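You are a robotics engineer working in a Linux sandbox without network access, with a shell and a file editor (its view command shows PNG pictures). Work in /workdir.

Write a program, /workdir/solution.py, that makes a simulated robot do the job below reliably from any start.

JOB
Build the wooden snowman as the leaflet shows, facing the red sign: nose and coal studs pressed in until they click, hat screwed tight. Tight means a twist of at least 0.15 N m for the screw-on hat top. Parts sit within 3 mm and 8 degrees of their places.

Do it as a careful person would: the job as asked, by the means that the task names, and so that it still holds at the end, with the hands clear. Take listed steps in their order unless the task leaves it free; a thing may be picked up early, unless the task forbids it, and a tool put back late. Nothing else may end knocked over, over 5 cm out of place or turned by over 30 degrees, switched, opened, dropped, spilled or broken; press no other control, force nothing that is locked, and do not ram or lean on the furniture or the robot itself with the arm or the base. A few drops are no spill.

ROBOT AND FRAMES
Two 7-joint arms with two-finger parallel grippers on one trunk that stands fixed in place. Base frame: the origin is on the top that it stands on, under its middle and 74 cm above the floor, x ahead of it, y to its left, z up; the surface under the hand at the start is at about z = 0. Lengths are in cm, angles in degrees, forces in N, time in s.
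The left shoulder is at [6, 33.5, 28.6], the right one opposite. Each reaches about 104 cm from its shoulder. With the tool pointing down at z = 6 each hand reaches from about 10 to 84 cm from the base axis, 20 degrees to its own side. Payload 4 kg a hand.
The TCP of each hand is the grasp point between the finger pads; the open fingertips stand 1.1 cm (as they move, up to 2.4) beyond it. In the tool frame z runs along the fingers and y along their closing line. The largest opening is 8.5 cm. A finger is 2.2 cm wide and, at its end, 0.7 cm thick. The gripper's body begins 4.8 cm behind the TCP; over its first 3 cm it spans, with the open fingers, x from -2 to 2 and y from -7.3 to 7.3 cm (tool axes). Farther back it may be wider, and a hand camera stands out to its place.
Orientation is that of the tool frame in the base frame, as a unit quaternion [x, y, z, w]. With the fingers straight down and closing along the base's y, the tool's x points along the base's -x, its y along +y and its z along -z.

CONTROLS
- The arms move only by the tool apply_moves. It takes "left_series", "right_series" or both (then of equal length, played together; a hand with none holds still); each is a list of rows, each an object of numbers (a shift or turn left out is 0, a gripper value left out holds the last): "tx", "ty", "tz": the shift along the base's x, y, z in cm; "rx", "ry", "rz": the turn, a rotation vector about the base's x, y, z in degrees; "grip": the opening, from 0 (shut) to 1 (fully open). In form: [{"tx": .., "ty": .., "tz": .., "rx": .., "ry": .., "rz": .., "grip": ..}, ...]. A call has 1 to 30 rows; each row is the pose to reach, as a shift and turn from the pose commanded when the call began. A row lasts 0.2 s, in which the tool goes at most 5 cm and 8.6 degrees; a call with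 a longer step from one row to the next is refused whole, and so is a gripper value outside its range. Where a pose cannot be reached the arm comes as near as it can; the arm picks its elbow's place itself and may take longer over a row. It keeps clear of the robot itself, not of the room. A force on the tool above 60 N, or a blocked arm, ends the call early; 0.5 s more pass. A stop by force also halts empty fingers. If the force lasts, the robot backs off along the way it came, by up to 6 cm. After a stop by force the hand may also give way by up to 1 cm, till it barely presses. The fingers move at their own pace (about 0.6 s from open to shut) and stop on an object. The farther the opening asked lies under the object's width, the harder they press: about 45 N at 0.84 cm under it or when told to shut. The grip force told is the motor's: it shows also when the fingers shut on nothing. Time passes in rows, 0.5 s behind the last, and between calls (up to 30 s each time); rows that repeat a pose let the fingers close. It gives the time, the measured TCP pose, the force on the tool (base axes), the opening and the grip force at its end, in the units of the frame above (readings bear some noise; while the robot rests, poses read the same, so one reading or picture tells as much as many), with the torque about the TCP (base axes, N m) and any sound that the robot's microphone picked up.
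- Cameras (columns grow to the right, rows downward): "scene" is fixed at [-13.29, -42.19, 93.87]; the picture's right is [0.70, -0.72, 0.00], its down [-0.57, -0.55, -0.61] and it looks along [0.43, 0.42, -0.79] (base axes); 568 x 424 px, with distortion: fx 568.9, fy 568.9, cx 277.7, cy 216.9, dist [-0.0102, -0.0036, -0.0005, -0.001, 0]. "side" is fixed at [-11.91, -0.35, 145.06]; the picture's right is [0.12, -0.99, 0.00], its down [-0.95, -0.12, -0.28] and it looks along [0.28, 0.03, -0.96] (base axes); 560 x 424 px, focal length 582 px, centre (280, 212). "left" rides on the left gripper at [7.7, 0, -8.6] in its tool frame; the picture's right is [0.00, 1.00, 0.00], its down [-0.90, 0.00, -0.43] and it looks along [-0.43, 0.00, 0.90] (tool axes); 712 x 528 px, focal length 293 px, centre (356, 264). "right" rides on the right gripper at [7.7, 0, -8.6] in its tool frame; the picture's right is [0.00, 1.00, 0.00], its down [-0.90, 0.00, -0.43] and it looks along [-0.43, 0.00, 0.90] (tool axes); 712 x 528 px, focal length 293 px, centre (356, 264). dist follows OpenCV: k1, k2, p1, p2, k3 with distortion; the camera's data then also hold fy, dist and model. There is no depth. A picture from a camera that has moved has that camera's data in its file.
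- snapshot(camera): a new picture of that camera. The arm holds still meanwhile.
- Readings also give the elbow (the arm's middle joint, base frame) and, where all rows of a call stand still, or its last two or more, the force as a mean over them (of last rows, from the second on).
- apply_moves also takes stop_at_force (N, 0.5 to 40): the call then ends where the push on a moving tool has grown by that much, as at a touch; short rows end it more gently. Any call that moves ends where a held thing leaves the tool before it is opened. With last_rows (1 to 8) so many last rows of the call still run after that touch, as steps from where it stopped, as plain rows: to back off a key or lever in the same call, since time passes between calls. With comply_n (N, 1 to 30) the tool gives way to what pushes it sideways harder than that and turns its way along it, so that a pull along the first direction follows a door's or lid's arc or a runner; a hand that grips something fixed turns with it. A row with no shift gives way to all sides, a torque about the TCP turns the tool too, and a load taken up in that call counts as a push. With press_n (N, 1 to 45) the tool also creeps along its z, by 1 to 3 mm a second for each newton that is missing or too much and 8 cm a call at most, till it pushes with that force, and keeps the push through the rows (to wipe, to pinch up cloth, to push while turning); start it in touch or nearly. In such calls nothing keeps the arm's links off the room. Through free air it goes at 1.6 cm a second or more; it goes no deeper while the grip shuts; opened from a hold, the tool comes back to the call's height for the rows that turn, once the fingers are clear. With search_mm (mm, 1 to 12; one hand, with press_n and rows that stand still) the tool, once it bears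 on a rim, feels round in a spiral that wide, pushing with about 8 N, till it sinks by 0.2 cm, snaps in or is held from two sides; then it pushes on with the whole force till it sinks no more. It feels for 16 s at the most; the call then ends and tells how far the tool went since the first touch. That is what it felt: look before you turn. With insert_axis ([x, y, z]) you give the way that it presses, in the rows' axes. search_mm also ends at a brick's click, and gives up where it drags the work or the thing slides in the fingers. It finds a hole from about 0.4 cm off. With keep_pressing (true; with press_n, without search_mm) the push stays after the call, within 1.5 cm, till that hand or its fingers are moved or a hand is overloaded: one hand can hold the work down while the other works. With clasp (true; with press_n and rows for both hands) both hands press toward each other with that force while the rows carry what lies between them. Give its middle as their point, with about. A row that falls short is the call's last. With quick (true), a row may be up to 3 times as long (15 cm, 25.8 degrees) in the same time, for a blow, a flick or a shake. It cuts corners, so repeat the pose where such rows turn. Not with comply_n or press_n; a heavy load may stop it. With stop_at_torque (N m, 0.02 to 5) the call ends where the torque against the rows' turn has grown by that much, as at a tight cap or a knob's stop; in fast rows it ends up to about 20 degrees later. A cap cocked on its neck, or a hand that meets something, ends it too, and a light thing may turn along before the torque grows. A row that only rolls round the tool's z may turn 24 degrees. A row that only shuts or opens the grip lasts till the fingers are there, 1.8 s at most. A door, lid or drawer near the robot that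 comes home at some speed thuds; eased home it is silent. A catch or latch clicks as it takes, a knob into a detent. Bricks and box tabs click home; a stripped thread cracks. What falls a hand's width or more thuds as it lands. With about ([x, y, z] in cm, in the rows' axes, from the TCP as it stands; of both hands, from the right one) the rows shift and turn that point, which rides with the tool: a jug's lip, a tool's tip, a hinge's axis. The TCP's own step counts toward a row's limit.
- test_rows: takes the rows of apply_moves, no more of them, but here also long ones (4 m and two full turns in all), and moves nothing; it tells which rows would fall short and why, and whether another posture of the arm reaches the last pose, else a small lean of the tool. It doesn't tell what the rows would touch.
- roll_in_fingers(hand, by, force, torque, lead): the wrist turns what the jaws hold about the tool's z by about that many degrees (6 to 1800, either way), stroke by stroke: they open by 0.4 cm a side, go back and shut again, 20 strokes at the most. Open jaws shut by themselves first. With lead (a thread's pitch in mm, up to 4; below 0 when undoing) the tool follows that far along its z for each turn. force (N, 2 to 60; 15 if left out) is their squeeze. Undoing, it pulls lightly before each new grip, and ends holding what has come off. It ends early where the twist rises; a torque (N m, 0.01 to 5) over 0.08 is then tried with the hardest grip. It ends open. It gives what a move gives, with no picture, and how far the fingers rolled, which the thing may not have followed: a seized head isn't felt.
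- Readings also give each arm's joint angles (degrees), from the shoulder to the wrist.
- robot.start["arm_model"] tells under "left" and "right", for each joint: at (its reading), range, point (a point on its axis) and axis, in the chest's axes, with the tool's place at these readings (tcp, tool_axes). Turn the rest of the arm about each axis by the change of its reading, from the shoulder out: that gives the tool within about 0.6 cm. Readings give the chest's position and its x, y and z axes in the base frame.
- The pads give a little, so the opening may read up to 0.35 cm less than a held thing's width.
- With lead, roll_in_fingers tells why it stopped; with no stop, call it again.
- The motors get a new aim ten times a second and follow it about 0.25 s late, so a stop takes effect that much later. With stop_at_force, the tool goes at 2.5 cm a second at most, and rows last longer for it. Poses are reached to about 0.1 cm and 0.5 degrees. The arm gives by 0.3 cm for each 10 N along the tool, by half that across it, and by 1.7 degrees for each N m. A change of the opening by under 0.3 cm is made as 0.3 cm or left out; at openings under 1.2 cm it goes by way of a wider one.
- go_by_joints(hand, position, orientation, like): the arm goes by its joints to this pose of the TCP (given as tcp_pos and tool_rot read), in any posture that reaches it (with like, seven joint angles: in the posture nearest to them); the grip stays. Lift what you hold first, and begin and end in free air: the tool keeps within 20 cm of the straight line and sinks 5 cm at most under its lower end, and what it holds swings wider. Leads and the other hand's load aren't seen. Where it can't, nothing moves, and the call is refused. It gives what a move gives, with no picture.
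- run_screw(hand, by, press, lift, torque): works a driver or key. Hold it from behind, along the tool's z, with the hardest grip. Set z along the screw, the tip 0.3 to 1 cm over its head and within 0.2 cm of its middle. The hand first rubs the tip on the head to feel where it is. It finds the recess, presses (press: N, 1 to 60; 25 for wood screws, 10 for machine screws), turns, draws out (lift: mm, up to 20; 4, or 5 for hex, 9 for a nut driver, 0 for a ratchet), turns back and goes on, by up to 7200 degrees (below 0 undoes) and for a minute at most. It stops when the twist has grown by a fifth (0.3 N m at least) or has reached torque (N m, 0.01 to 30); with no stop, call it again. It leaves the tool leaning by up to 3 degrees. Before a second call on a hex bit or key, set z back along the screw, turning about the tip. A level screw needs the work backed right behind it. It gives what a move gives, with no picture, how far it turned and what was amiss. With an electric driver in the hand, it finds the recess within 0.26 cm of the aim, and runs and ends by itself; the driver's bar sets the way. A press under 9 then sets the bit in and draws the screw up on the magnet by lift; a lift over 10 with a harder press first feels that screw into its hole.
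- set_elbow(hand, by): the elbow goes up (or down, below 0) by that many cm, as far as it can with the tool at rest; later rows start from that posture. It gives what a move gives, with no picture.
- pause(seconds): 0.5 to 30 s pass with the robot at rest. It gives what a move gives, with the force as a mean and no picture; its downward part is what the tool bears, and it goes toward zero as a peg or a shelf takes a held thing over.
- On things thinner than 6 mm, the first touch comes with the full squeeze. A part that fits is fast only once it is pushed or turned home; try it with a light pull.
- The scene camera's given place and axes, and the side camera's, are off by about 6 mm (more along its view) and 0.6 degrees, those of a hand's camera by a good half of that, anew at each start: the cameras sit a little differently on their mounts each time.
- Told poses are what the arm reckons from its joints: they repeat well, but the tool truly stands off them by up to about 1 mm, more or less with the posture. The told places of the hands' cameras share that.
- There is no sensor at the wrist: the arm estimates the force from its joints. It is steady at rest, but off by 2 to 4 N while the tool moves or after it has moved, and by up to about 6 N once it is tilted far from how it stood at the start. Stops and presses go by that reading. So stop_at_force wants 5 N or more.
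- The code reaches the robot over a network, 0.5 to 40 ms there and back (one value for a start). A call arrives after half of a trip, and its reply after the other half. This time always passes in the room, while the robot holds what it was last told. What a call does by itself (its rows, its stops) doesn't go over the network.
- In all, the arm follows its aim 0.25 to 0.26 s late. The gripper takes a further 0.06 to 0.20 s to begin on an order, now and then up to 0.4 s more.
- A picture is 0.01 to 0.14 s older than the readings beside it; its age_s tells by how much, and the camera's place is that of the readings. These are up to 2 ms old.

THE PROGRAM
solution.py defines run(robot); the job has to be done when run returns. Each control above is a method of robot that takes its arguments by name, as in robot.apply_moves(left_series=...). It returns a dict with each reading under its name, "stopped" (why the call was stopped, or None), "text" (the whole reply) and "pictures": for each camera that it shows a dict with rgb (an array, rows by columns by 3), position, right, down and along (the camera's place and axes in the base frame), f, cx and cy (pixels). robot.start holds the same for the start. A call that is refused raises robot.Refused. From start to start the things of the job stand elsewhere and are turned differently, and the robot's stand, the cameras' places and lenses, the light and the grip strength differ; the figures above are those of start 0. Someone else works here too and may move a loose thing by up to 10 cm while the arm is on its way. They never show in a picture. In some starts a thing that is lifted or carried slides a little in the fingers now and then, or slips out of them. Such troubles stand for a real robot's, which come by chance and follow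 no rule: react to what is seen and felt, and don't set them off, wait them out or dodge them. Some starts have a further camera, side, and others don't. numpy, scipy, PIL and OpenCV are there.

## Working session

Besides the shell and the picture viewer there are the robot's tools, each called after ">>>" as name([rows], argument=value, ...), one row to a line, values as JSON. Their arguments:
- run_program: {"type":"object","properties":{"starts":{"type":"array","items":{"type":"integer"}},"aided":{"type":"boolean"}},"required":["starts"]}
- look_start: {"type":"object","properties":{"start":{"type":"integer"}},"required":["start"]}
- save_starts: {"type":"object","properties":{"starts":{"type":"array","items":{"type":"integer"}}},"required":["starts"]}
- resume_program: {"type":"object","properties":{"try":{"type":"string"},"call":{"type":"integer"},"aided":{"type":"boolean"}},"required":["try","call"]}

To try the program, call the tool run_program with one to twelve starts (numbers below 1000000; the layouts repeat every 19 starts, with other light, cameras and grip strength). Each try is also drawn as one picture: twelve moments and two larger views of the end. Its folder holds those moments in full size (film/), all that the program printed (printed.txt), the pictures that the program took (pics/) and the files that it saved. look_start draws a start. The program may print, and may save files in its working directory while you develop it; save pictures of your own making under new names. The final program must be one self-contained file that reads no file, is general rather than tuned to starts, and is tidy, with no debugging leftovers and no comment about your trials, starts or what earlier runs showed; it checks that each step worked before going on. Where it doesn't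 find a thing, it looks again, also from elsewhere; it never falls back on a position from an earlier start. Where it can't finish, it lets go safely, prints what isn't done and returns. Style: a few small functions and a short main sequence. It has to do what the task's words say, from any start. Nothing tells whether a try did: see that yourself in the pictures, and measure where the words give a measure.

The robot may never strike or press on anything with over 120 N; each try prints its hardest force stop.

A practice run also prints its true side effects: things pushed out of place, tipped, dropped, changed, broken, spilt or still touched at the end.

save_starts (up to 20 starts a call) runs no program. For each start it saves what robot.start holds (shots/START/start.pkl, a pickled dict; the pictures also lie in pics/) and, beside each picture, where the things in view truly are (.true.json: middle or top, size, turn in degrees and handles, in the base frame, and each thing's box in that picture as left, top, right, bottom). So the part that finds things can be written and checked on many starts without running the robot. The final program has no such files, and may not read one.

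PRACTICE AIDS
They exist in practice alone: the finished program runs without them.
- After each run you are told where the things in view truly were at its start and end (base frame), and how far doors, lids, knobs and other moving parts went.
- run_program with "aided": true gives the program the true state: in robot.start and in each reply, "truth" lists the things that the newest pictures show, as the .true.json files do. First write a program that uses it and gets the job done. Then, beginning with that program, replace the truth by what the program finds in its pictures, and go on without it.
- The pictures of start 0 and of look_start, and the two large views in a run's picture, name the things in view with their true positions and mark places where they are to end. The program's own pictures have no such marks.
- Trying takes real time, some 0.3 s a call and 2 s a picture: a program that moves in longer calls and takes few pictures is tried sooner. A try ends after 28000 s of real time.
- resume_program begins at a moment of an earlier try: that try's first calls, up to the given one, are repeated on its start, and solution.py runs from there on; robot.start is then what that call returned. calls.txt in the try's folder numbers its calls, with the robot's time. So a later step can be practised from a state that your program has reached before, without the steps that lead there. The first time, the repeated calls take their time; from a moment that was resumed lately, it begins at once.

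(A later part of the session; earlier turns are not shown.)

```bash
cd /workdir; cat src/f_3eyes.py src/g_plan.py
```

```text
# ---------------------------------------------------------------- keeping track of things

THINGS = ('stand', 'board', 'leaflet', *BALLS, 'brim', 'scarf', 'hat', 'tree', 'broom', 'twig1', 'twig2', 'nose',
          'stud1', 'stud2')
ROUGHNESS = dict(leaflet=.4, board=.05, broom=.08, twig=.06, scarf=.05, tree=.05, brim=.04)


def point_motion(pose, points):
    """How points that ride on a pose move with its six small shifts and turns."""
    axes = pose[:3, :3].T
    swing = np.radians(np.cross(axes, points[:, None] - pose[:3, 3]))
    return np.concatenate([np.broadcast_to(axes, swing.shape), swing], 1)


def nudged(pose, change):
    return pose @ pose_of(change[:3], Rotation.from_rotvec(change[3:], degrees=True).as_matrix())


class Filter:
    """A Kalman filter over the poses of all things, the cameras' mounts and the arms' errors, fed by outlines."""

    def __init__(self, cell):
        self.cell, self.matches = cell, {}
        self.lenses = {arm: Lens(arm) for arm in cell.arms}
        keys = [*cell.arms, *SIDE, *THINGS]
        self.slots = {key: slice(6 * i, 6 * i + 6) for i, key in enumerate(keys)}
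        self.doubt = np.zeros((6 * len(keys), 6 * len(keys)))
        for lens in self.lenses.values():
            self.loosen(lens, lens.pose, (.3, .3, .45, .35, .35, .35))

    def slot(self, node):
        return self.slots[getattr(node, 'name', node)]

    def roll_doubt(self, thing):
        return np.sqrt(abs(np.diag(self.doubt)[self.slot(thing)][5]))

    def reset(self, node):
        self.doubt[self.slot(node)] = self.doubt[:, self.slot(node)] = 0

    def loosen(self, node, frame, spread):
        """Admits that a pose may be off by so many cm and degrees along and about a frame's axes."""
        own = inv(node.pose) @ frame
        spread = np.c_[point_motion(own, np.zeros((1, 3)))[0], np.r_[np.zeros((3, 3)), own[:3, :3].T]].T * spread
        self.doubt[self.slot(node), self.slot(node)] += spread @ spread.T

    def shifts(self, picture, thing, points, out):
        """How far each point moves outward in the picture with each of the unknowns."""
        camera, rows = picture.camera, np.zeros((len(points), len(self.doubt)))
        local = apply(inv(camera), points)
        across = np.c_[out, -(out * local[:, :2]).sum(1) / local[:, 2]] * picture.focus / local[:, 2:] @ camera[:3, :3].T
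        links = [(picture.lens, camera, -1), (picture.arm, picture.tool @ picture.arm.local, -1)]
        while thing is not None:
            links.append((thing, thing.pose, 1))
            thing = thing.base
        for node, pose, sign in links:
            rows[:, self.slot(node)] += sign * np.einsum('nkj,nj->nk', point_motion(pose, points), across)
        return rows

    def measure(self, picture, index, change, share):
        """What one patch's edges tell, as normal equations; the patch as a whole may be a little off or swollen."""
        _, thing, piece, _ = picture.patches[index]
        points, pixels, out = picture.rim(index)
        if len(points) < 4:
            return 0
        rows = self.shifts(picture, thing, points, out)
        unsure = np.sqrt(abs((rows @ self.doubt * rows).sum(1))) * share
        gaps, plain = picture.edges(piece.colour, pixels, out, np.clip(2.5 * unsure, 2, 16))
        trust = plain * (plain > 0.2) / (1 + (gaps / (0.7 + unsure)) ** 2) ** 2
        rough = 0.25 + ROUGHNESS.get(kind(thing.name), 0.02) * picture.focus / norm(points[0] - picture.eye)
        self.matches.setdefault(thing.name, []).extend((plain > 0.2) & (abs(gaps) < 1 + rough))
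        full = np.c_[rows, gaps + rows @ change, 0.7 * rough * out, np.full(len(out), rough)] * np.sqrt(trust)[:, None] / 0.6
        full = full.T @ full
        return full[:-3, :-3] - full[:-3, -3:] @ np.linalg.solve(full[-3:, -3:] + np.eye(3), full[-3:, :-3])

    def refine(self, picture, names=THINGS):
        """Fits the outlines of these things to a picture's edges, and notes which points found their edge."""
        arm, lens, size = picture.arm, picture.lens, len(self.doubt)
        if abs(picture.joints - lens.joints).max() > 12:
            self.reset(arm)
            arm.local, lens.joints = SAME, picture.joints
            self.loosen(arm, arm.pose, (.05, .05, .05, .08, .08, .08))
        change = np.zeros(size)
        picture.draw(self.cell)
        for share in (1, .7, .4, .2, .1):
            self.matches, full = {}, np.zeros((size + 1, size + 1))
            for index, patch in enumerate(picture.patches):
                if patch.thing and patch.thing.name in names:
                    full += self.measure(picture, index, change, share)
            doubt = np.linalg.solve(np.eye(size) + self.doubt @ full[:-1, :-1], self.doubt)
            step, change = doubt @ full[:-1, -1] - change, doubt @ full[:-1, -1]
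            for node in (*self.cell.arms, *self.lenses.values(), *self.cell.things.values()):
                node.local = nudged(node.local, step[self.slot(node)])
            picture.draw(self.cell)
        self.doubt = (doubt + doubt.T) / 2


class Lens(Thing):
    """A hand's camera, with the table's colour as it sees it and the posture of its last picture."""

    def __init__(self, arm):
        super().__init__(arm.hand, arm, MOUNT)
        self.table, self.joints = np.array([130, 165, 140]), np.full(7, np.inf)


class Eyes(Filter):
    """Finds the things, follows them from picture to picture, and notices when one is gone."""

    def __init__(self, cell):
        super().__init__(cell)
        self.pictures, self.kit = [], {name: Thing(name, None, SAME) for name in THINGS}

    def put(self, name, base, local):
        thing = self.cell.things[name] = self.kit[name]
        thing.base, thing.local = base, local
        self.reset(thing)
        self.unsettle(thing)

    def forget(self, name):
        self.cell.things.pop(name, None)
        self.cell.fastened.discard(name)

    def unsettle(self, thing):
        """Admits that a thing may have moved a little, in the ways that are open to it."""
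        pose = thing.pose
        self.loosen(thing, pose, (0, 0, 0, 0, 0, 3 * (thing.name in BALLS or thing.name not in SEATS)))
        if isinstance(thing.base, Arm):
            self.loosen(thing, thing.base.pose @ shift(1.5 * Z), (.2, .02, .2, .5, 3, .5))
        elif thing.base is None:
            lying = abs(pose[2, 2]) < 0.995
            slack = 0.3 if thing.name in SEATS else 0.7
            self.loosen(thing, shift(pose[:3, 3]), (slack, slack, .15 * lying, 0, 0, 5 * lying))
            self.loosen(thing, pose, (0, 0, 0, 3 * lying, 3 * lying, 0))
        elif thing.name in ON_ROD:
            self.loosen(thing, pose, (.02, .02, .4 if thing.name == 'hat' else .03, 0, 0, 0))
        else:
            self.loosen(thing, pose @ shift(0.7 * Z), (.02, .02, .25, 4, 4, 0))

    def stir(self):
        """Admits that a touch may have moved the stand and what is on it."""
        for name, thing in self.cell.things.items():
            if name == 'stand' or isinstance(thing.base, Thing):
                self.unsettle(thing)

    def look(self, arm, expected=None):
        """Takes a picture and fits all things to it. Trouble if the expected one doesn't fit or another is gone."""
        picture = Picture(self.cell, arm, self.lenses[arm])
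        self.pictures = self.pictures[-9:] + [picture]
        self.refine(picture)
        gone = []
        for name, thing in self.cell.things.items():
            area, own, bare = picture.colouring(thing)
            matches = self.matches.get(name, [])
            unfit = len(matches) > 15 and np.mean(matches) < 0.3
            if name == expected: log('   see', name, '%d %.2f %.2f' % (area, own, bare), len(matches), '%.2f' % np.mean(matches or [0]))  # DEBUG
            if area > 40 and (name == expected and (own < 0.35 or unfit) or bare > 0.7 and thing.base not in self.cell.arms):
                gone.append(name)
            elif unfit:
                self.unsettle(thing)
        for name in gone:
            if self.kit[name].base not in self.cell.arms:
                self.forget(name)
        if gone:
            self.find(1)
            raise Trouble(f'not where it should be: {", ".join(gone)}')

    def find(self, count):
        """Seeks what is missing in the last so many pictures, the large things first."""
        pictures = self.pictures[-count:]
        for name in THINGS:
            missing = [rival for rival in (BALLS if name in BALLS else [name]) if rival not in self.cell.things]
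            for picture in pictures if missing else ():
                picture.draw(self.cell)
            finds = {rival: locate(self.cell, pictures, rival, self.kit[rival].base is not None) for rival in missing}
            name = max(finds, key=lambda rival: finds[rival].merit, default=None)
            if name and finds[name].merit > CONVINCING:
                _, pose, base = finds[name]
                self.put(name, base, inv(base.pose) @ pose if base else pose)
                self.loosen(self.kit[name], pose, (0, 0, 0, 0, 0, 40 * (name in BALLS)))
                for picture in sorted(pictures, key=lambda picture: norm(picture.eye - pose[:3, 3])):
                    self.refine(picture, [name])

    def orient(self, ball, count):
        """Finds how a ball is turned from the last so many pictures, and tells whether its front was seen."""
        pose, sure = orientation(self.pictures[-count:], ball)
        if ball.base is None:
            self.put(ball.name, None, shift((ground(self.cell, pose[None, :3, 3])[0] - lowest(ball.name, pose)) * Z) @ pose)
        else:
            self.put(ball.name, ball.base, inv(ball.base.pose) @ pose)
        self.loosen(ball, pose, (0, 0, 0, 0, 0, 0 if sure else 40))
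        self.refine(self.pictures[-1], [ball.name])
        return sure
# ---------------------------------------------------------------- planning moves

Way = namedtuple('Way', 'value arm index path joints')
ROLLS = turn(Z, np.arange(0, 360, 7.5))
HOVER, LIFT = 8.0, 3.5
SPARE, LOOSE = 1.4, 0.8


def parking(arm):
    pose = shift(10, 62 * SIDE[arm.hand], 38) @ lean(-90 * SIDE[arm.hand], 0)
    return pose, posture(arm.hand, pose, 0, False)[0]


def is_parked(arm):
    return norm(arm.pose[:3, 3] - parking(arm)[0][:3, 3]) < 2


def approach(tools, way):
    """Straight paths that end at these tool poses and begin that far away."""
    shares = np.linspace(1, 0, min(int(norm(way, axis=-1).max() / 1.2), 8) + 2)
    return shift(shares[:, None] * np.reshape(way, (-1, 1, 3))) @ tools[:, None]


def rate(cell, arm, paths, widths, skip=()):
    """For each path of tool poses: how roomy and easy it is (up to 1; below 0: impossible), and its first posture."""
    spheres = cell.obstacles(arm, skip, other_parked=not cell.is_busy(cell.other(arm)))
    near = spheres[norm(spheres[:, :2] - paths[0, -1, :2, 3], axis=1) < 45]
    merit, joints = np.ones(len(paths)), np.zeros((len(paths), 7))
    for tools in paths.swapaxes(0, 1)[::-1]:
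        for width in widths:
            able = merit > 0
            room, height = hand_gaps(tools[able], width, near)
            tips, rest = room[:, :4].min(1), np.minimum(room, height)[:, 4:].min(1)
            clear = (tips > 0.08) & (rest > 0.25) & (height.min(1) > 0.08)
            value = 0.4 * np.minimum(tips / 0.8, 1) + 0.6 * np.minimum(rest / 1.8, 1)
            merit[able] = np.minimum(merit[able], np.where(clear, value, -1))
    able = merit > 0
    if able.any():
        few = np.unique(np.linspace(0, paths.shape[1] - 1, 4).round().astype(int))
        ease, joints[able] = best_postures(arm.hand, paths[able][:, few], spheres, arm.joints)
        merit[able] = np.where(ease > 0, (merit[able] + ease) / 2, -1)
    return merit, joints


def pick_best(cell, arm, paths, merit, joints, costs):
    value = merit - costs - 0.1 * is_parked(arm) + cell.chance.normal(0, 0.015, len(merit))
    index = np.argmax(np.where(merit > 0, value, -np.inf))
    return [Way(value[index], arm, index, paths[index], joints[index])] if merit[index] > 0 else []


def best_of(ways):
    return max(ways, key=lambda way: way.value, default=None)


def best_way(cell, paths, widths, skip=(), costs=0, arms=None):
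    """The best arm and path among these; None if none is possible."""
    return best_of([way for arm in arms or cell.arms
                    for way in pick_best(cell, arm, paths, *rate(cell, arm, paths, widths, skip), costs)])


def grips(name, pose, hold, tilt):
    """Tool poses in a part's frame, all round its axis; the first comes from above, its fingertips off the ground."""
    yaw = heading(-pose[2, :2] * np.sign(tilt + 0.1))
    tool = pose @ shift(0, 0, hold.height) @ lean(yaw, tilt)
    spare, side, down = tool[2, 3] - lowest(name, pose) - hold.ledge - 0.13, abs(tool[2, 0]), -tool[2, 2]
    if down < 0.3:
        return None
    edge = PAD if side < 0.05 else np.clip((spare - hold.depth * down) / side, min(spare / (side + down), PAD), PAD)
    depth = min(hold.depth, (spare - edge * side) / down)
    if min(edge, depth) < 0.18:
        return None
    return ROLLS @ inv(pose) @ tool @ shift(np.sign(tool[2, 0]) * (PAD - edge), 0, depth - fingertip(hold.width))


def plan_transfer(cell, name, goal, way, any_roll, holds):
    """How to take a part so that it can be brought to a goal from that way off: the way to it, the grip, the hold."""
    pose, best = cell.things[name].pose, None
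    cost = 0
    for hold, tilt in [(hold, tilt) for hold in holds for tilt in hold.tilts]:
        around = grips(name, pose, hold, tilt)
        if around is None or best and best[0].value > 0.9 - cost:
            continue
        level = abs((pose @ around)[:, 2, 1]) < 0.15
        tools, widths = pose @ around[level], (hold.width, min(hold.width + SPARE, OPEN))
        paths = np.concatenate([approach(tools, -HOVER * tools[:, :3, 2]), approach(tools, LIFT * Z)[:, ::-1]], 1)
        for arm in cell.arms if level.any() else ():
            merit, joints = rate(cell, arm, paths, widths, [name])
            if merit.max() > 0:
                ends = rate(cell, arm, approach(goal @ around, way), (hold.width, hold.width + LOOSE), [name])[0]
                merit = np.minimum(merit, ends.max() if any_roll else ends[level])
            for found in pick_best(cell, arm, paths, merit, joints, cost):
                if best is None or found.value > best[0].value:
                    best = found, around[level][found.index], hold
        cost += 0.08 * (best is not None)
    return best


def clearance(cell, arm, postures):
    """The room that the arm, the hand and its load have in each posture."""
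    tools, elbow, wrist = forward(arm.hand, postures)
    spheres, load = cell.obstacles(arm), cell.load(arm)
    room = np.minimum(*hand_gaps(tools, arm.width, spheres)).min(1)
    room = np.minimum(room, arm_gap(arm.hand, tools, elbow, wrist, spheres) + 1)
    if load:
        body = placed(load.local, BODIES[kind(load.name)])
        centres = body[:, :3] @ tools[:, :3, :3].swapaxes(1, 2) + tools[:, None, :3, 3]
        room = np.minimum(room, (centres[..., 2] - body[:, 3]).min(1))
        for i, part in enumerate(centres):
            near = spheres[norm(spheres[:, :3] - part[0], axis=1) - spheres[:, 3] < 20]
            gaps = norm(part[:, None] - near[:, :3], axis=-1) - near[:, 3] - body[:, 3:]
            room[i] = gaps.min(initial=room[i])
    return room, tools[:, :3, 3]


def between(corners, degrees):
    legs = [np.linspace(a, b, int((abs(b - a) * JOINT_EFFORT).max() / degrees) + 2)[1:]
            for a, b in zip(corners, corners[1:]) if abs(b - a).max() > 0.5]
    return np.vstack([corners[:1]] + legs)


def raised(hand, pose, joints, height, back):
    """The posture with the tool drawn back and up to a height, as far as the arm gets."""
    for share in (1, 0.7, 0.4):
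        above = shift(0, 0, share * max(height - pose[2, 3], 0)) @ pose @ shift(0, 0, -share * back)
        found = joints if np.allclose(above, pose) else nearest_posture(hand, above, joints)
        if found is not None and joint_margin(found) > 0:
            return found
    return joints


def route(cell, arm, pose, joints):
    """Postures that lead to a pose clear of everything, by the lowest way that is found."""
    start = nearest_posture(arm.hand, arm.pose, arm.joints)
    start = arm.joints if start is None else start
    for attempt in range(200):
        height = 5 * (attempt % 8) + 3
        back = cell.chance.uniform(0, 10, 2) * (attempt > 30)
        corners = [start, raised(arm.hand, arm.pose, start, height, back[0]),
                   raised(arm.hand, pose, joints, height, back[1]), joints]
        if attempt >= 16:
            corners.insert(2, (corners[1] + corners[2]) / 2 + cell.chance.normal(0, min(attempt / 2, 35), 7))
        postures = between(corners, 2.5)
        room, places = clearance(cell, arm, postures)
        gone = np.r_[0, np.cumsum(norm(np.diff(places, axis=0), axis=1))]
        needed = np.minimum(room[0] + 0.1 * gone, room[-1] + 0.1 * (gone[-1] - gone)) - 0.15
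        if (room > np.minimum(needed, 2 if attempt < 8 else 1)).all() and joint_margin(postures[1:]).min(initial=0) > -6:
            return corners
    raise Trouble(f'there is no free way for the {arm.hand} arm')


def drive(cell, arm, pose, joints):
    """Goes there in hops, short ones with a load."""
    for posture_now in between(route(cell, arm, pose, joints), 20 if cell.load(arm) else 55)[1:]:
        arm.hop(forward(arm.hand, posture_now)[0], posture_now)
    if norm(arm.pose[:3, 3] - pose[:3, 3]) > 0.5:
        arm.move(pose)


def park(cell, arm):
    if not is_parked(arm):
        drive(cell, arm, *parking(arm))


def reach(cell, way, width, purpose):
    """Brings an arm to the start of a way, the other one parked, and notes how it gets out again."""
    if way is None:
        raise Trouble(f'there is no way {purpose}')
    arm, empty = way.arm, cell.load(way.arm) is None
    if not cell.is_busy(cell.other(arm)):
        park(cell, cell.other(arm))
    if empty:
        arm.fingers(min(width, arm.width))
    drive(cell, arm, way.path[0], way.joints)
    if empty:
        arm.fingers(width)
    arm.way_out = way.path[0], width
    return arm


def back_out(cell, arm):
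    """Opens a hand that carries nothing, and withdraws the way that it came."""
    if arm.way_out is not None:
        (pose, width), arm.way_out = arm.way_out, None
        if cell.load(arm) is None:
            arm.fingers(width)
        arm.move(pose, speed=8)


def view(cell, point, direction, distance, arms=None):
    """Takes a picture of a point from about that direction."""
    tools = np.concatenate([ROLLS[::2] @ lean(0, tilt) for tilt in range(-75, 60, 15)])
    tools = shift(point) @ tools @ shift(-CAMERA - distance * SIGHT)
    off = np.degrees(np.arccos(np.clip(-tools[:, :3, :3] @ SIGHT @ unit(direction), -1, 1)))
    arms = arms or [arm for arm in cell.arms if not cell.is_busy(arm)]
    way = best_way(cell, approach(tools[off < 50], Z / 2), [4, OPEN], costs=(off[off < 50] / 45) ** 2, arms=arms)
    arm = reach(cell, way, way and way.arm.width, 'to look there')
    arm.way_out = None
    cell.eyes.look(arm)
```

```bash
cd /workdir; cat src/h_job.py; cat dev/log.py dev/aided_eyes.py dev/dry.py; cat dev/dryall.sh
```

```text
# ---------------------------------------------------------------- handling the parts

def survey(cell):
    """Looks over the whole table from above, and finds what is missing."""
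    for arm in sorted(cell.arms, key=is_parked):
        for x, y in ((38, 28), (14, 28), (24, 2)):
            point = np.array([x, y * SIDE[arm.hand], 0]) + cell.chance.normal(0, 1.5, 3)
            view(cell, point, [-0.25, 0, 1], 42, [arm])
    cell.eyes.find()


def search(cell, name):
    survey(cell)
    if name not in cell.things:
        raise Trouble(f'the {kind(name)} is not in sight')


def face(cell, name):
    """Looks at a ball from its front."""
    pose = cell.things[name].pose @ socket(name)
    view(cell, pose[:3, 3], pose[:3, 2] + 0.8 * Z, 19)


def take(cell, name, plan):
    way, grip, hold = plan
    arm = reach(cell, way, hold.width + SPARE, f'to the {kind(name)}')
    part = cell.things[name]
    planned = part.pose @ grip
    cell.eyes.look(arm)
    tool = part.pose @ grip
    if norm(tool[:3, 3] - planned[:3, 3]) > 0.8 or norm(rotation_vector(tool @ inv(planned))) > 12:
        raise Trouble(f'the {kind(name)} does not lie as it did')
    arm.move(tool @ shift(0, 0, 1 - HOVER))
    if not arm.move(tool, touch=12):
        raise Trouble(f'something is in the way to the {kind(name)}')
    arm.move(tool)
    arm.fingers(0)
    if abs(arm.width - hold.width) > 0.4:
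        cell.eyes.forget(name)
        raise Trouble(f'the fingers missed the {kind(name)}')
    arm.held_width, arm.way_out = arm.width, None
    local = inv(arm.pose) @ part.pose
    cell.eyes.put(name, arm, shift(0, -apply(local, hold.height * Z)[1], 0) @ local)
    arm.step(LIFT * Z, speed=5)


def widths_of(arm):
    return arm.width, arm.width + LOOSE


def free_spots(cell, name):
    """Places on the table with room all round, the handiest first."""
    spots = np.array([(x, y, 0) for x in range(16, 42, 3) for y in range(-36, 40, 3)], float)
    others = [thing.body() for thing in cell.things.values() if thing.name != name]
    spheres = np.vstack([TRUNK, cell.clutter, placed(cell.site, np.array([[0, 0, 0, DISC + 4]]))] + others)
    spheres = spheres[spheres[:, 2] < 12]
    room = (norm(spots[:, None, :2] - spheres[:, :2], axis=-1) - spheres[:, 3]).min(1)
    merit = np.minimum(room, 9) - 0.06 * norm(spots - cell.things[name].pose[:3, 3], axis=1)
    merit += cell.chance.normal(0, 0.3, len(spots)) - 0.1 * abs(spots[:, 0] - 30) - 0.03 * abs(spots[:, 1])
    return spots[np.argsort(-merit)]


def rests(cell, name):
    """Poses to put a part down in, the better ones first, and whether it may be rolled about its axis there."""
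    if name == 'stand':
        yield cell.site @ shift(0.05 * Z), False
        return
    spots = free_spots(cell, name)
    for tilt in RESTS[kind(name)]:
        for attempt, drop in enumerate((0.05, 0.05, 0.05, 0.4, 0.4, 0.9, 0.9)):
            yaw = cell.chance.uniform(0, 360) if tilt else 180
            pose = shift(spots[3 * attempt]) @ turn(Z, yaw) @ turn(Y, tilt) @ shift(0, 0, -HOLDS[kind(name)][0].height)
            yield shift(0, 0, drop - lowest(name, pose)) @ pose, bool(tilt or attempt or name not in BALLS)


def put_down(cell, arm):
    part = cell.load(arm)
    for goal, any_roll in rests(cell, part.name):
        tools = goal @ (ROLLS if any_roll else ROLLS[:1]) @ inv(part.local)
        way = best_way(cell, approach(tools, LIFT * Z), widths_of(arm), arms=[arm])
        if way:
            break
    reach(cell, way, widths_of(arm)[1], f'to put the {kind(part.name)} down')
    arm.move(way.path[-1], touch=7)
    pose = part.pose
    cell.eyes.put(part.name, None, shift(0, 0, -lowest(part.name, pose)) @ pose)
    back_out(cell, arm)
    view(cell, part.pose[:3, 3], Z - 0.4 * X, 32 if part.name == 'stand' else 22)


def set_aside(cell, name):
    """Moves a part to where it's out of the way or easier to take."""
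    for goal, any_roll in rests(cell, name):
        plan = plan_transfer(cell, name, goal, LIFT * Z, any_roll, HOLDS[kind(name)])
        if plan:
            take(cell, name, plan)
            return put_down(cell, plan[0].arm)
    raise Trouble(f'the {kind(name)} cannot be gripped')


def in_the_way(cell, site):
    """The loose parts that lie where the stand and the hands need room."""
    return [name for name, thing in cell.things.items() if name in SEATS and thing.base is None
            and (norm(thing.body()[:, :2] - site[:2, 3], axis=1) < DISC + 2 + thing.body()[:, 2]).any()]


def choose_site(cell):
    """Where the stand is to be: facing the robot, with room for a hand on either side."""
    stand, best = cell.things['stand'].pose, None
    fixed = np.vstack([cell.clutter] + [cell.things[name].body() for name in ('board', 'leaflet') if name in cell.things])
    for x in range(29, 38):
        for y in range(2, 25):
            site = shift(x, y, 0) @ turn(Z, 180)
            room = (norm(fixed[:, :2] - [x, y], axis=1) - fixed[:, 3]).min() - DISC
            merit = min(room, 5) - len(in_the_way(cell, site)) - 0.3 * abs(x - 33) - 0.1 * abs(y - 13)
            if best is None or merit > best[0]:
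                best = merit, site
    return best[1]


def set_up(cell, name):
    blocking = in_the_way(cell, cell.site)
    set_aside(cell, blocking[0] if blocking else name)


def entry(name):
    """How far from its seat a part starts on its straight way in."""
    return SEATS[name].depth + 2.2


def stop_gap(name):
    """How far from its seat a part is let go."""
    return 0.25 if name in PUSH_FITS else dict(hat=0.75, tree=0.4).get(name, 0.05)


def fetch(cell, name):
    if name in BALLS:
        face(cell, name)
    seat = cell.seat(name)
    goal, way = seat @ shift(stop_gap(name) * Z), (entry(name) - stop_gap(name)) * seat[:3, 2]
    plan = plan_transfer(cell, name, goal, way, name not in BALLS, HOLDS[kind(name)][:1])
    if plan:
        take(cell, name, plan)
    else:
        set_aside(cell, name)


def insert(cell, name):
    """Brings a held part before its rod or hole, lines it up by sight, slides it in and lets go."""
    part, seat = cell.things[name], SEATS[name]
    arm, rolls, end = part.base, ROLLS[:1] if name in BALLS else ROLLS, stop_gap(name)

    def tool(gap, roll):
        return cell.seat(name) @ shift(gap * Z) @ roll @ inv(part.local)

    axis = cell.seat(name)[:3, 2]
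    way = best_way(cell, approach(tool(end, rolls), (entry(name) - end) * axis), widths_of(arm), arms=[arm])
    if way is None:
        return put_down(cell, arm)
    roll = rolls[way.index]
    reach(cell, way, widths_of(arm)[1], f'to the place of the {kind(name)}')
    for gap in (1.2, 0.4):
        cell.eyes.look(arm)
        arm.move(tool(seat.depth + gap, roll), speed=5)
    arm.move(tool(seat.depth + 0.3, roll))
    if not arm.move(tool(max(seat.depth - 1.2, end), roll), touch=8) and name != 'hat':
        arm.press(-axis, 8, search_mm=3)
    left = (part.pose[:3, 3] - cell.seat(name)[:3, 3]) @ axis - end
    if left > 0.3 and name != 'hat':
        arm.step(-left * axis, touch=10)
    cell.eyes.look(arm)
    local = inv(cell.things[seat.base].pose) @ part.pose
    if norm(local[:3, 3] - seat.pose[:3, 3]) > end + 0.45:
        raise Trouble(f'the {kind(name)} did not go in')
    if name == 'hat':
        arm.roll(540, TIGHT)
    twist = heading((inv(seat.pose) @ local)[:, 0])
    cell.eyes.put(name, cell.things[seat.base], seat.pose @ shift(end * (name in FASTENED) * Z) @ turn(Z, twist))
    back_out(cell, arm)
    face(cell, name) if name in BALLS else cell.eyes.look(arm)


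def straighten(cell, name):
    """Turns a ball on the rod till it faces the sign."""
    ball, hold = cell.things[name], HOLDS[name][0]
    back = turn(Z, -heading(ball.local[:, 0]))
    around = np.concatenate([shift(hold.height * Z) @ ROLLS[::2] @ lean(0, tilt) for tilt in (0, 42, -57, -70, -85)])
    around = around @ shift(0, 0, 1 - fingertip(hold.width))
    before, after = ball.pose @ around, ball.pose @ back @ around
    paths = np.concatenate([approach(before, -5 * before[:, :3, 2]), approach(after, -5 * after[:, :3, 2])[:, ::-1]], 1)
    way = best_way(cell, paths, (hold.width, hold.width + SPARE), [name])
    arm = reach(cell, way, hold.width + SPARE, f'to turn the {name} ball')
    if not arm.move(before[way.index], touch=10):
        raise Trouble(f'something is in the way to the {name} ball')
    arm.fingers(0)
    arm.move(after[way.index])
    arm.way_out = way.path[-1], hold.width + SPARE
    cell.eyes.put(name, ball.base, ball.local @ back)
    back_out(cell, arm)
    face(cell, name)


def click_in(cell, name):
    """Pinches a stud or the nose home against the back of its ball."""
    ball = cell.things[SEATS[name].base]
    radius, height = BALLS[ball.name]
    span = 2 * radius + PROFILES[kind(name)][-1][-2] - SEATS[name].depth
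    tilts = np.arange(-50, -91, -8)
    around = np.array([shift(span / 2 + 0.1 - radius, 0, height / 2) @ lean(yaw, tilt) for yaw in (90, -90) for tilt in tilts])
    around = around @ shift(0, 0, 0.9 - fingertip(span))
    tools = ball.pose @ around
    way = best_way(cell, approach(tools, -6 * tools[:, :3, 2]), (span, OPEN), [ball.name, name])
    arm = reach(cell, way, OPEN, f'to press the {kind(name)} in')
    cell.eyes.look(arm)
    if not arm.move(ball.pose @ around[way.index], touch=10):
        raise Trouble(f'something is in the way to the {kind(name)}')
    for width in (span + 0.1, span - 0.3, 0):
        arm.fingers(width)
        if arm.reply.get('heard'):
            break
    home = arm.reply.get('heard') and arm.width < span + 0.2 or abs(arm.width - span) < 0.12
    if home:
        cell.fastened.add(name)
        cell.eyes.put(name, ball, SEATS[name].pose)
    back_out(cell, arm)
    face(cell, ball.name)
    if not home:
        raise Trouble(f'the {kind(name)} did not click')


def hold_stand(cell, arm):
    """Presses the stand to the table with shut fingers."""
    tools = np.array([turn(Z, yaw) @ shift(5.4, 0, PLATE + 0.75) @ lean(aside, tilt) @ shift(0, 0, -fingertip(0))
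                      for yaw in range(30, 360, 30) for aside in (-30, 0, 30) for tilt in (-48, -60)])
    tools = cell.things['stand'].pose @ tools
    tools[:, 2, 3] += PAD * abs(tools[:, 2, 0]) - 0.35
    way = best_way(cell, approach(tools, -4 * tools[:, :3, 2]), [0], arms=[arm])
    reach(cell, way, 0, 'to hold the stand')
    arm.move(way.path[-1], touch=8)
    arm.press(-Z, 20, keep_pressing=True)


def screw_tight(cell, name):
    """One hand holds the stand while the other screws the hat down."""
    hat, hold = cell.things[name], HOLDS[name][0]
    around = grips(name, hat.pose, hold, 0)
    way = best_way(cell, approach(hat.pose @ around, 5 * Z), (hold.width, hold.width + SPARE), [name])
    arm = reach(cell, way, hold.width + SPARE, 'to the hat')
    hold_stand(cell, cell.other(arm))
    cell.eyes.look(arm)
    if not arm.move(hat.pose @ around[way.index], touch=10):
        raise Trouble('something is in the way to the hat')
    tight = any(arm.roll(900, TIGHT) for _ in range(4))
    cell.eyes.put(name, hat.base, SEATS[name].pose)
    back_out(cell, arm)
    back_out(cell, cell.other(arm))
    cell.eyes.look(arm)
    if not tight or hat.local[2, 3] > SEATS[name].pose[2, 3] + 0.25:
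        raise Trouble('the hat is not tight')
    cell.fastened.add(name)


# ---------------------------------------------------------------- the job

def need(cell, name):
    """The action that a part needs next; None if it is done."""
    part = cell.things.get(name)
    if part is None:
        return search
    if name == 'stand':
        off = inv(cell.site) @ part.pose
        built_on = any(thing.base is part for thing in cell.things.values())
        return None if built_on or norm(off[:3, 3]) < 1.5 and abs(heading(off[:, 0])) < 10 else set_up
    if part.base in cell.arms:
        return insert
    if part.base is not cell.things[SEATS[name].base]:
        return fetch
    if name in BALLS and abs(heading(part.local[:, 0])) > 3.5:
        return straighten
    if name in FASTENED and name not in cell.fastened:
        return screw_tight if name == 'hat' else click_in
    return None


def next_step(cell):
    return next(((action, name) for name in ('stand', *SEATS) if (action := need(cell, name))), None)


def recover(cell, keep=None):
    """Gets the hands out of a tight place, and puts down what they hold, but for the part to keep."""
    for arm in cell.arms:
        if cell.load(arm) and arm.held_width is None:
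            cell.eyes.forget(cell.load(arm).name)
        back_out(cell, arm)
        if cell.load(arm) and cell.load(arm).name != keep:
            put_down(cell, arm)


def run(robot):
    cell = Cell(robot)
    survey(cell)
    cell.site = choose_site(cell)
    troubles = 0
    while troubles < 6 and (step := next_step(cell)):
        action, name = step
        try:
            action(cell, name)
        except Trouble as trouble:
            print(f'{name}: {trouble}')
            troubles += 1
            recover(cell, name if name != 'stand' else None)
    for arm in cell.arms:
        park(cell, arm)
    print('done' if next_step(cell) is None else f'not done: {next_step(cell)[1]}')

# ================================================================ DEV ONLY
import pickle, time, os
np.set_printoptions(precision=2, suppress=True, linewidth=220)
NAMES = {'snowman stand': 'stand', 'big snowball': 'big', 'middle snowball': 'middle', 'snowman head': 'head', 'knitted scarf ring': 'scarf', 'top hat brim': 'brim', 'twig arm': 'twig', 'little fir tree': 'tree', 'toy broom': 'broom', 'screw-on hat top': 'hat', 'carrot nose': 'nose', 'coal stud': 'stud', 'peg board': 'board', 'snowman leaflet': 'leaflet'}
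def true_poses(truth):
    P = []
    for t in truth:
        n = NAMES.get(t['name'])
        if not n: continue
        c = np.array(t['centre'], float); a = t['yaw']
        if n in ('stand', 'big', 'middle', 'head'): T = shift(c[0], c[1], t['foot_top_z'][0]) @ turn(Z, a - 90)
        elif n == 'stud': T = shift(c) @ turn(Z, a + 180) @ turn(Y, 180 - t['tilt']) @ shift(0, 0, -1)
        elif n == 'nose': T = shift(c) @ turn(Z, a) @ turn(Y, t['tilt']) @ shift(0, 0, -1.8)
        elif n == 'leaflet': T = shift(c[0], c[1], 0) @ turn(Z, a) @ shift(0, -9.65, 0)
        else: T = shift(c[0], c[1], t['foot_top_z'][0]) @ turn(Z, a)
        P.append((n, T, t))
    return P
LOGFILE = 'log.txt'
def log(*a):
    open(LOGFILE, 'a').write(' '.join(str(x) for x in a) + '\n')
class Spy:
    def __init__(s, robot):
        s.robot, s.n, s.start, s.Refused, s.last = robot, 0, robot.start, robot.Refused, robot.start
    def __getattr__(s, name):
        def call(**kw):
            s.n += 1
            try: r = getattr(s.robot, name)(**kw)
            except s.Refused as e:
                log(f'[{s.n}] {name} REFUSED {e}'); raise
            s.last = r
            if name == 'snapshot':
                log(f'[{s.n}] snap', kw['camera']); return r
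            h = kw.get('hand') or ('left' if 'left_series' in kw else 'right'); g = lambda k: np.array(r[h + '_' + k])
            opt = {k: v for k, v in kw.items() if k in ('stop_at_force', 'press_n', 'search_mm', 'by', 'stop_at_torque')}
            if 'like' in kw: opt = 'dq %d' % abs(g('joint angles') - kw['like']).max()
            ex = {k: v for k, v in r.items() if not k.startswith(('left_', 'right_', 'chest', 'left joints', 'right joints', 'stopped')) and k not in ('text', 'truth', 'pictures', 't')}
            log(f"[{s.n}] {r['t']:.0f}s", name[:5], h[0], g('tcp_pos'), 'F', g('contact_force'), 'Tz', g('torque')[2], 'w', g('gripper_width'), g('gripper_force'), g('joint angles').round().astype(int), opt or '', (r['stopped'] or '')[:60], ex or '', 'REACH' if 'out of reach' in r['text'] else '')
            return r
        return call
def traced(f):
    def g(cell, *a, **k):
        t = time.process_time(); log('>>', f.__name__, *[x for x in a if isinstance(x, str)])
        try: return f(cell, *a, **k)
        except Trouble as e:
            log('!!', f.__name__, e); raise
    g.__name__ = f.__name__
    return g
for _n in 'survey search face take put_down set_aside set_up fetch insert straighten click_in hold_stand screw_tight recover'.split():
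    if _n in globals(): globals()[_n] = traced(globals()[_n])
_plan_transfer = plan_transfer
def plan_transfer(cell, name, goal, way, any_roll, holds):
    t = time.process_time(); p = _plan_transfer(cell, name, goal, way, any_roll, holds)
    log('   plan', name, goal[:3, 3], None if p is None else (p[0].arm.hand, round(float(p[0].value), 2), 'h', p[2].height, 'tilt %.0f' % angle(-p[1][:3, 2], Z), 'cam', 'low' if p[1][2, 0] < 0 else 'high'), '%.1fs' % (time.process_time() - t))
    return p
_reach = reach
def reach(cell, way, width, purpose):
    if way: log('   way', purpose, way.arm.hand, round(float(way.value), 2), 'z', way.path[-1][:3, 2], 'x', way.path[-1][:3, 0])
    return _reach(cell, way, width, purpose)
_run = run
def run(robot):
    t = time.process_time()
    try: _run(Spy(robot))
    finally: log('cpu', time.process_time() - t)
MIDDLE = dict(stud=1, nose=1.8, twig=3.05, broom=4.4, tree=3.55, hat=1.2, brim=.55, scarf=.45, big=2.7, middle=2.25, head=1.85, stand=9.3)
class Eyes:
    def __init__(s, cell):
        s.cell = cell; s.truth = true_poses(cell.robot.start['truth']); s.k = 0
        cell.clutter = np.vstack([slab(shift(30, 0, 7), 60, 120, 12), chain([66, -40, 14], [66, 60, 14], 14, 8)])
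    def put(s, name, base, local):
        t = s.cell.things.setdefault(name, Thing(name, base, local)); t.base, t.local = base, local
    def forget(s, name): s.cell.things.pop(name, None)
    def look(s, arm):
        r = s.cell.robot.snapshot(camera=arm.hand); P = true_poses(r['truth']); s.k += 1
        s.truth = [p for p in s.truth if not any(q[0] == p[0] and (q[0] not in ('stud', 'twig') or norm(q[1][:3, 3] - p[1][:3, 3]) < 2) for q in P)] + P
        before = {n: (getattr(t.base, 'hand', None) or getattr(t.base, 'name', None), t.pose) for n, t in s.cell.things.items()}
        moved = []
        for name, t in list(s.cell.things.items()):
            if kind(name) not in MIDDLE: continue
            C = [(norm(np.array(tr['centre']) - apply(t.pose, MIDDLE[n] * Z)), T, tr) for n, T, tr in P if n == kind(name)]
            if not C: continue
            d, T, tr = min(C, key=lambda c: c[0])
            if d > 2 and kind(name) in ('stud', 'twig') and len(C) < 2 and (t.base is not None or any(kind(o) == kind(name) and o != name and norm(u.pose[:3, 3] - T[:3, 3]) < 6 and norm(apply(u.pose, MIDDLE[kind(o)] * Z) - tr['centre']) < 2 for o, u in s.cell.things.items())): continue
            if d > .13 or name in BALLS and abs((heading(T[:, 0]) - heading(t.pose[:, 0]) + 180) % 360 - 180) > 1.5 or t.base is arm: log('     truth', name, tr['centre'], tr['yaw'], tr['tilt'], 'model', apply(t.pose, MIDDLE[kind(name)] * Z), '%.0f' % heading(t.pose[:, 0]))
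            if t.base is None:
                t.local = T if name in BALLS or kind(name) in ('stand', 'stud', 'nose') else shift(T[:3, 3] - t.local[:3, 3]) @ t.local
                if d > 2: moved.append(name)
            elif d > 2: s.forget(name); moved.append(name)
            elif name in BALLS and t.base is not arm: t.local = shift(t.local[:3, 3]) @ turn(Z, heading(T[:, 0]) - heading(t.base.pose[:, 0]))
            elif d > .12 and t.base is arm: t.local = inv(arm.pose) @ shift(np.array(tr['centre']) - apply(t.pose, MIDDLE[kind(name)] * Z)) @ t.pose
            elif name == 'hat' and t.base is not arm: t.local = shift(0, 0, tr['foot_top_z'][0])
        pickle.dump(dict(pic={k: v for k, v in r['pictures'][arm.hand].items() if k != 'rgb'}, call=s.cell.robot.n, hand=arm.hand, tool=arm.pose, width=arm.width, other=(s.cell.other(arm).joints, s.cell.other(arm).width), joints=arm.joints, truth=r['truth'], before=before), open('look_%03d.pkl' % s.k, 'wb'))
        if moved: raise Trouble(f'moved {moved}')
    def find(s):
        s.cell.clutter = chain([72, -60, 20], [72, 70, 20], 6)
        for n, T, tr in s.truth[::-1]:
            if any(kind(m) == n and norm(t.pose[:3, 3] - T[:3, 3]) < 2 for m, t in s.cell.things.items()): continue
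            for m in ([n + '1', n + '2'] if n in ('stud', 'twig') else [n]):
                if m not in s.cell.things: s.put(m, None, T); break

import sys, json, glob, numpy as np, os
sys.path.insert(0, '/workdir/dev')
src = ''.join(open(f).read() + '\n' for f in sorted(glob.glob('/workdir/src/[a-eg-z]_*.py'))) + open('/workdir/dev/aided_eyes.py').read() + open('/workdir/dev/log.py').read()
open('/tmp/dry_src.py', 'w').write(src)
exec(compile(src, '/tmp/dry_src.py', 'exec'))
def layout(s):
    T = {}
    for f in glob.glob(f'/workdir/shots/{s}/pics/*.true.json'):
        for t in json.load(open(f))['things']: T[(t['name'], tuple(t['centre']))] = t
    L = list(T.values()); names = [t['name'] for t in L]
    tw = [np.array(t['centre'][:2]) for t in L if t['name'] == 'twig arm']; br = [t for t in L if t['name'] == 'toy broom']
    if 'peg board' not in names:
        a = br[0]['yaw']; c = np.array(br[0]['centre'][:2]) - (turn(Z, a)[:2, :2] @ [8, 2.8])
        L.append(dict(name='peg board', centre=[*c, .9], yaw=a, tilt=0, foot_top_z=[0, 1.8]))
    if 'snowman leaflet' not in names: L.append(dict(name='snowman leaflet', centre=[57, 12, 13.3], yaw=-90, tilt=0, foot_top_z=[0, 26.5]))
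    for n, k in (('coal stud', 2), ('carrot nose', 1), ('screw-on hat top', 1), ('little fir tree', 1), ('top hat brim', 1)):
        for i in range(k - names.count(n)): L.append(dict(name=n, centre=[22 + 8 * i + (len(n) % 3) * 0, -30 - len(n) % 7, .65 if n[0] == 'c' else 1], yaw=30, tilt={'coal stud': 90, 'carrot nose': 104}.get(n, 0), foot_top_z=[0, 1]))
    return L
class Fake:
    class Refused(Exception): pass
    def __init__(s, lay):
        import pickle
        st = pickle.load(open(f'/workdir/shots/{lay}/start.pkl', 'rb')); s.t = 0
        s.T = {h: pose_of(np.array(st[h + '_tcp_pos']), Rotation.from_quat(st[h + '_tool_rot']).as_matrix()) for h in SIDE}
        s.q = {h: np.array(st[h + '_joint angles']) for h in SIDE}; s.w = {h: 8.5 for h in SIDE}
        s.truth = layout(lay); s.start = s.reply(); s.cell = None
    def reply(s, **kw):
        r = dict(t=s.t, stopped=None, text='', truth=s.truth)
        for h in SIDE:
            r.update({h + '_tcp_pos': s.T[h][:3, 3].tolist(), h + '_tool_rot': Rotation.from_matrix(s.T[h][:3, :3]).as_quat(), h + '_joint angles': s.q[h], h + '_gripper_width': s.w[h], h + '_gripper_force': 0, h + '_contact_force': [0, 0, 0], h + '_torque': [0, 0, 0]})
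        r.update(kw); return r
    def apply_moves(s, left_series=None, right_series=None, **kw):
        h = 'left' if left_series else 'right'; rows = left_series or right_series; r = rows[-1]; ex = {}
        d = np.array([r.get(k, 0) for k in ('tx', 'ty', 'tz')]); w = [r.get(k, 0) for k in ('rx', 'ry', 'rz')]
        s.t += .5 + max(.2 * len(rows), norm(d) / 2.5 if 'stop_at_force' in kw else 0)
        s.T[h] = pose_of(s.T[h][:3, 3] + d, Rotation.from_rotvec(w, degrees=True).as_matrix() @ s.T[h][:3, :3])
        q = nearest_posture(h, s.T[h], s.q[h])
        if q is None: log('UNREACHABLE')
        else: s.q[h] = q
        if 'grip' in r:
            s.w[h] = r['grip'] * 8.5; f = sys._getframe(); 
            while f and f.f_code.co_name not in ('take', 'click_in', 'straighten', 'reach', 'back_out'): f = f.f_back
            if f and 'hold' in f.f_locals and r['grip'] == 0: s.w[h] = f.f_locals['hold'].width
            if f and f.f_code.co_name == 'click_in': s.w[h] = f.f_locals['span']; ex = dict(heard='snap')
        return s.reply(**ex)
    def go_by_joints(s, hand, position, orientation, like):
        s.t += .9 + abs(s.q[hand] - like).max() / 50
        s.T[hand] = pose_of(np.array(position), Rotation.from_quat(orientation).as_matrix()); s.q[hand] = np.array(like); return s.reply()
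    def roll_in_fingers(s, hand, **kw): s.t += 60; s.w[hand] = 4.2; return s.reply(stopped='torque asked')
def dry_look(s, arm): s.cell.robot.robot.t += .2; s.k += 1; log('snap', s.k)
Eyes.look = dry_look
if __name__ == '__main__':
    for lay in map(int, sys.argv[1:]):
        LOGFILE = f'/tmp/dry_{lay}.txt'; open(LOGFILE, 'w'); t0 = time.time()
        f = Fake(lay); print('== layout', lay)
        try: run(f)
        except Trouble as e: print('FATAL', e)
        L = open(LOGFILE).read()
        print('   sim %.0f cpu %.0f' % (f.t, time.time() - t0), 'aside', [l.split()[-1] for l in L.split('\n') if l.startswith('>> set_aside')], 'unreach', L.count('UNREACH'), 'pics', L.count('snap '))
cd /workdir/dev; (python dry.py 0 1 2 3 4 5 6 7 8 9 > /tmp/a.txt 2>&1 & python dry.py 10 11 12 13 14 15 16 17 18 > /tmp/b.txt 2>&1; wait); cat /tmp/a.txt /tmp/b.txt | uniq -c
```

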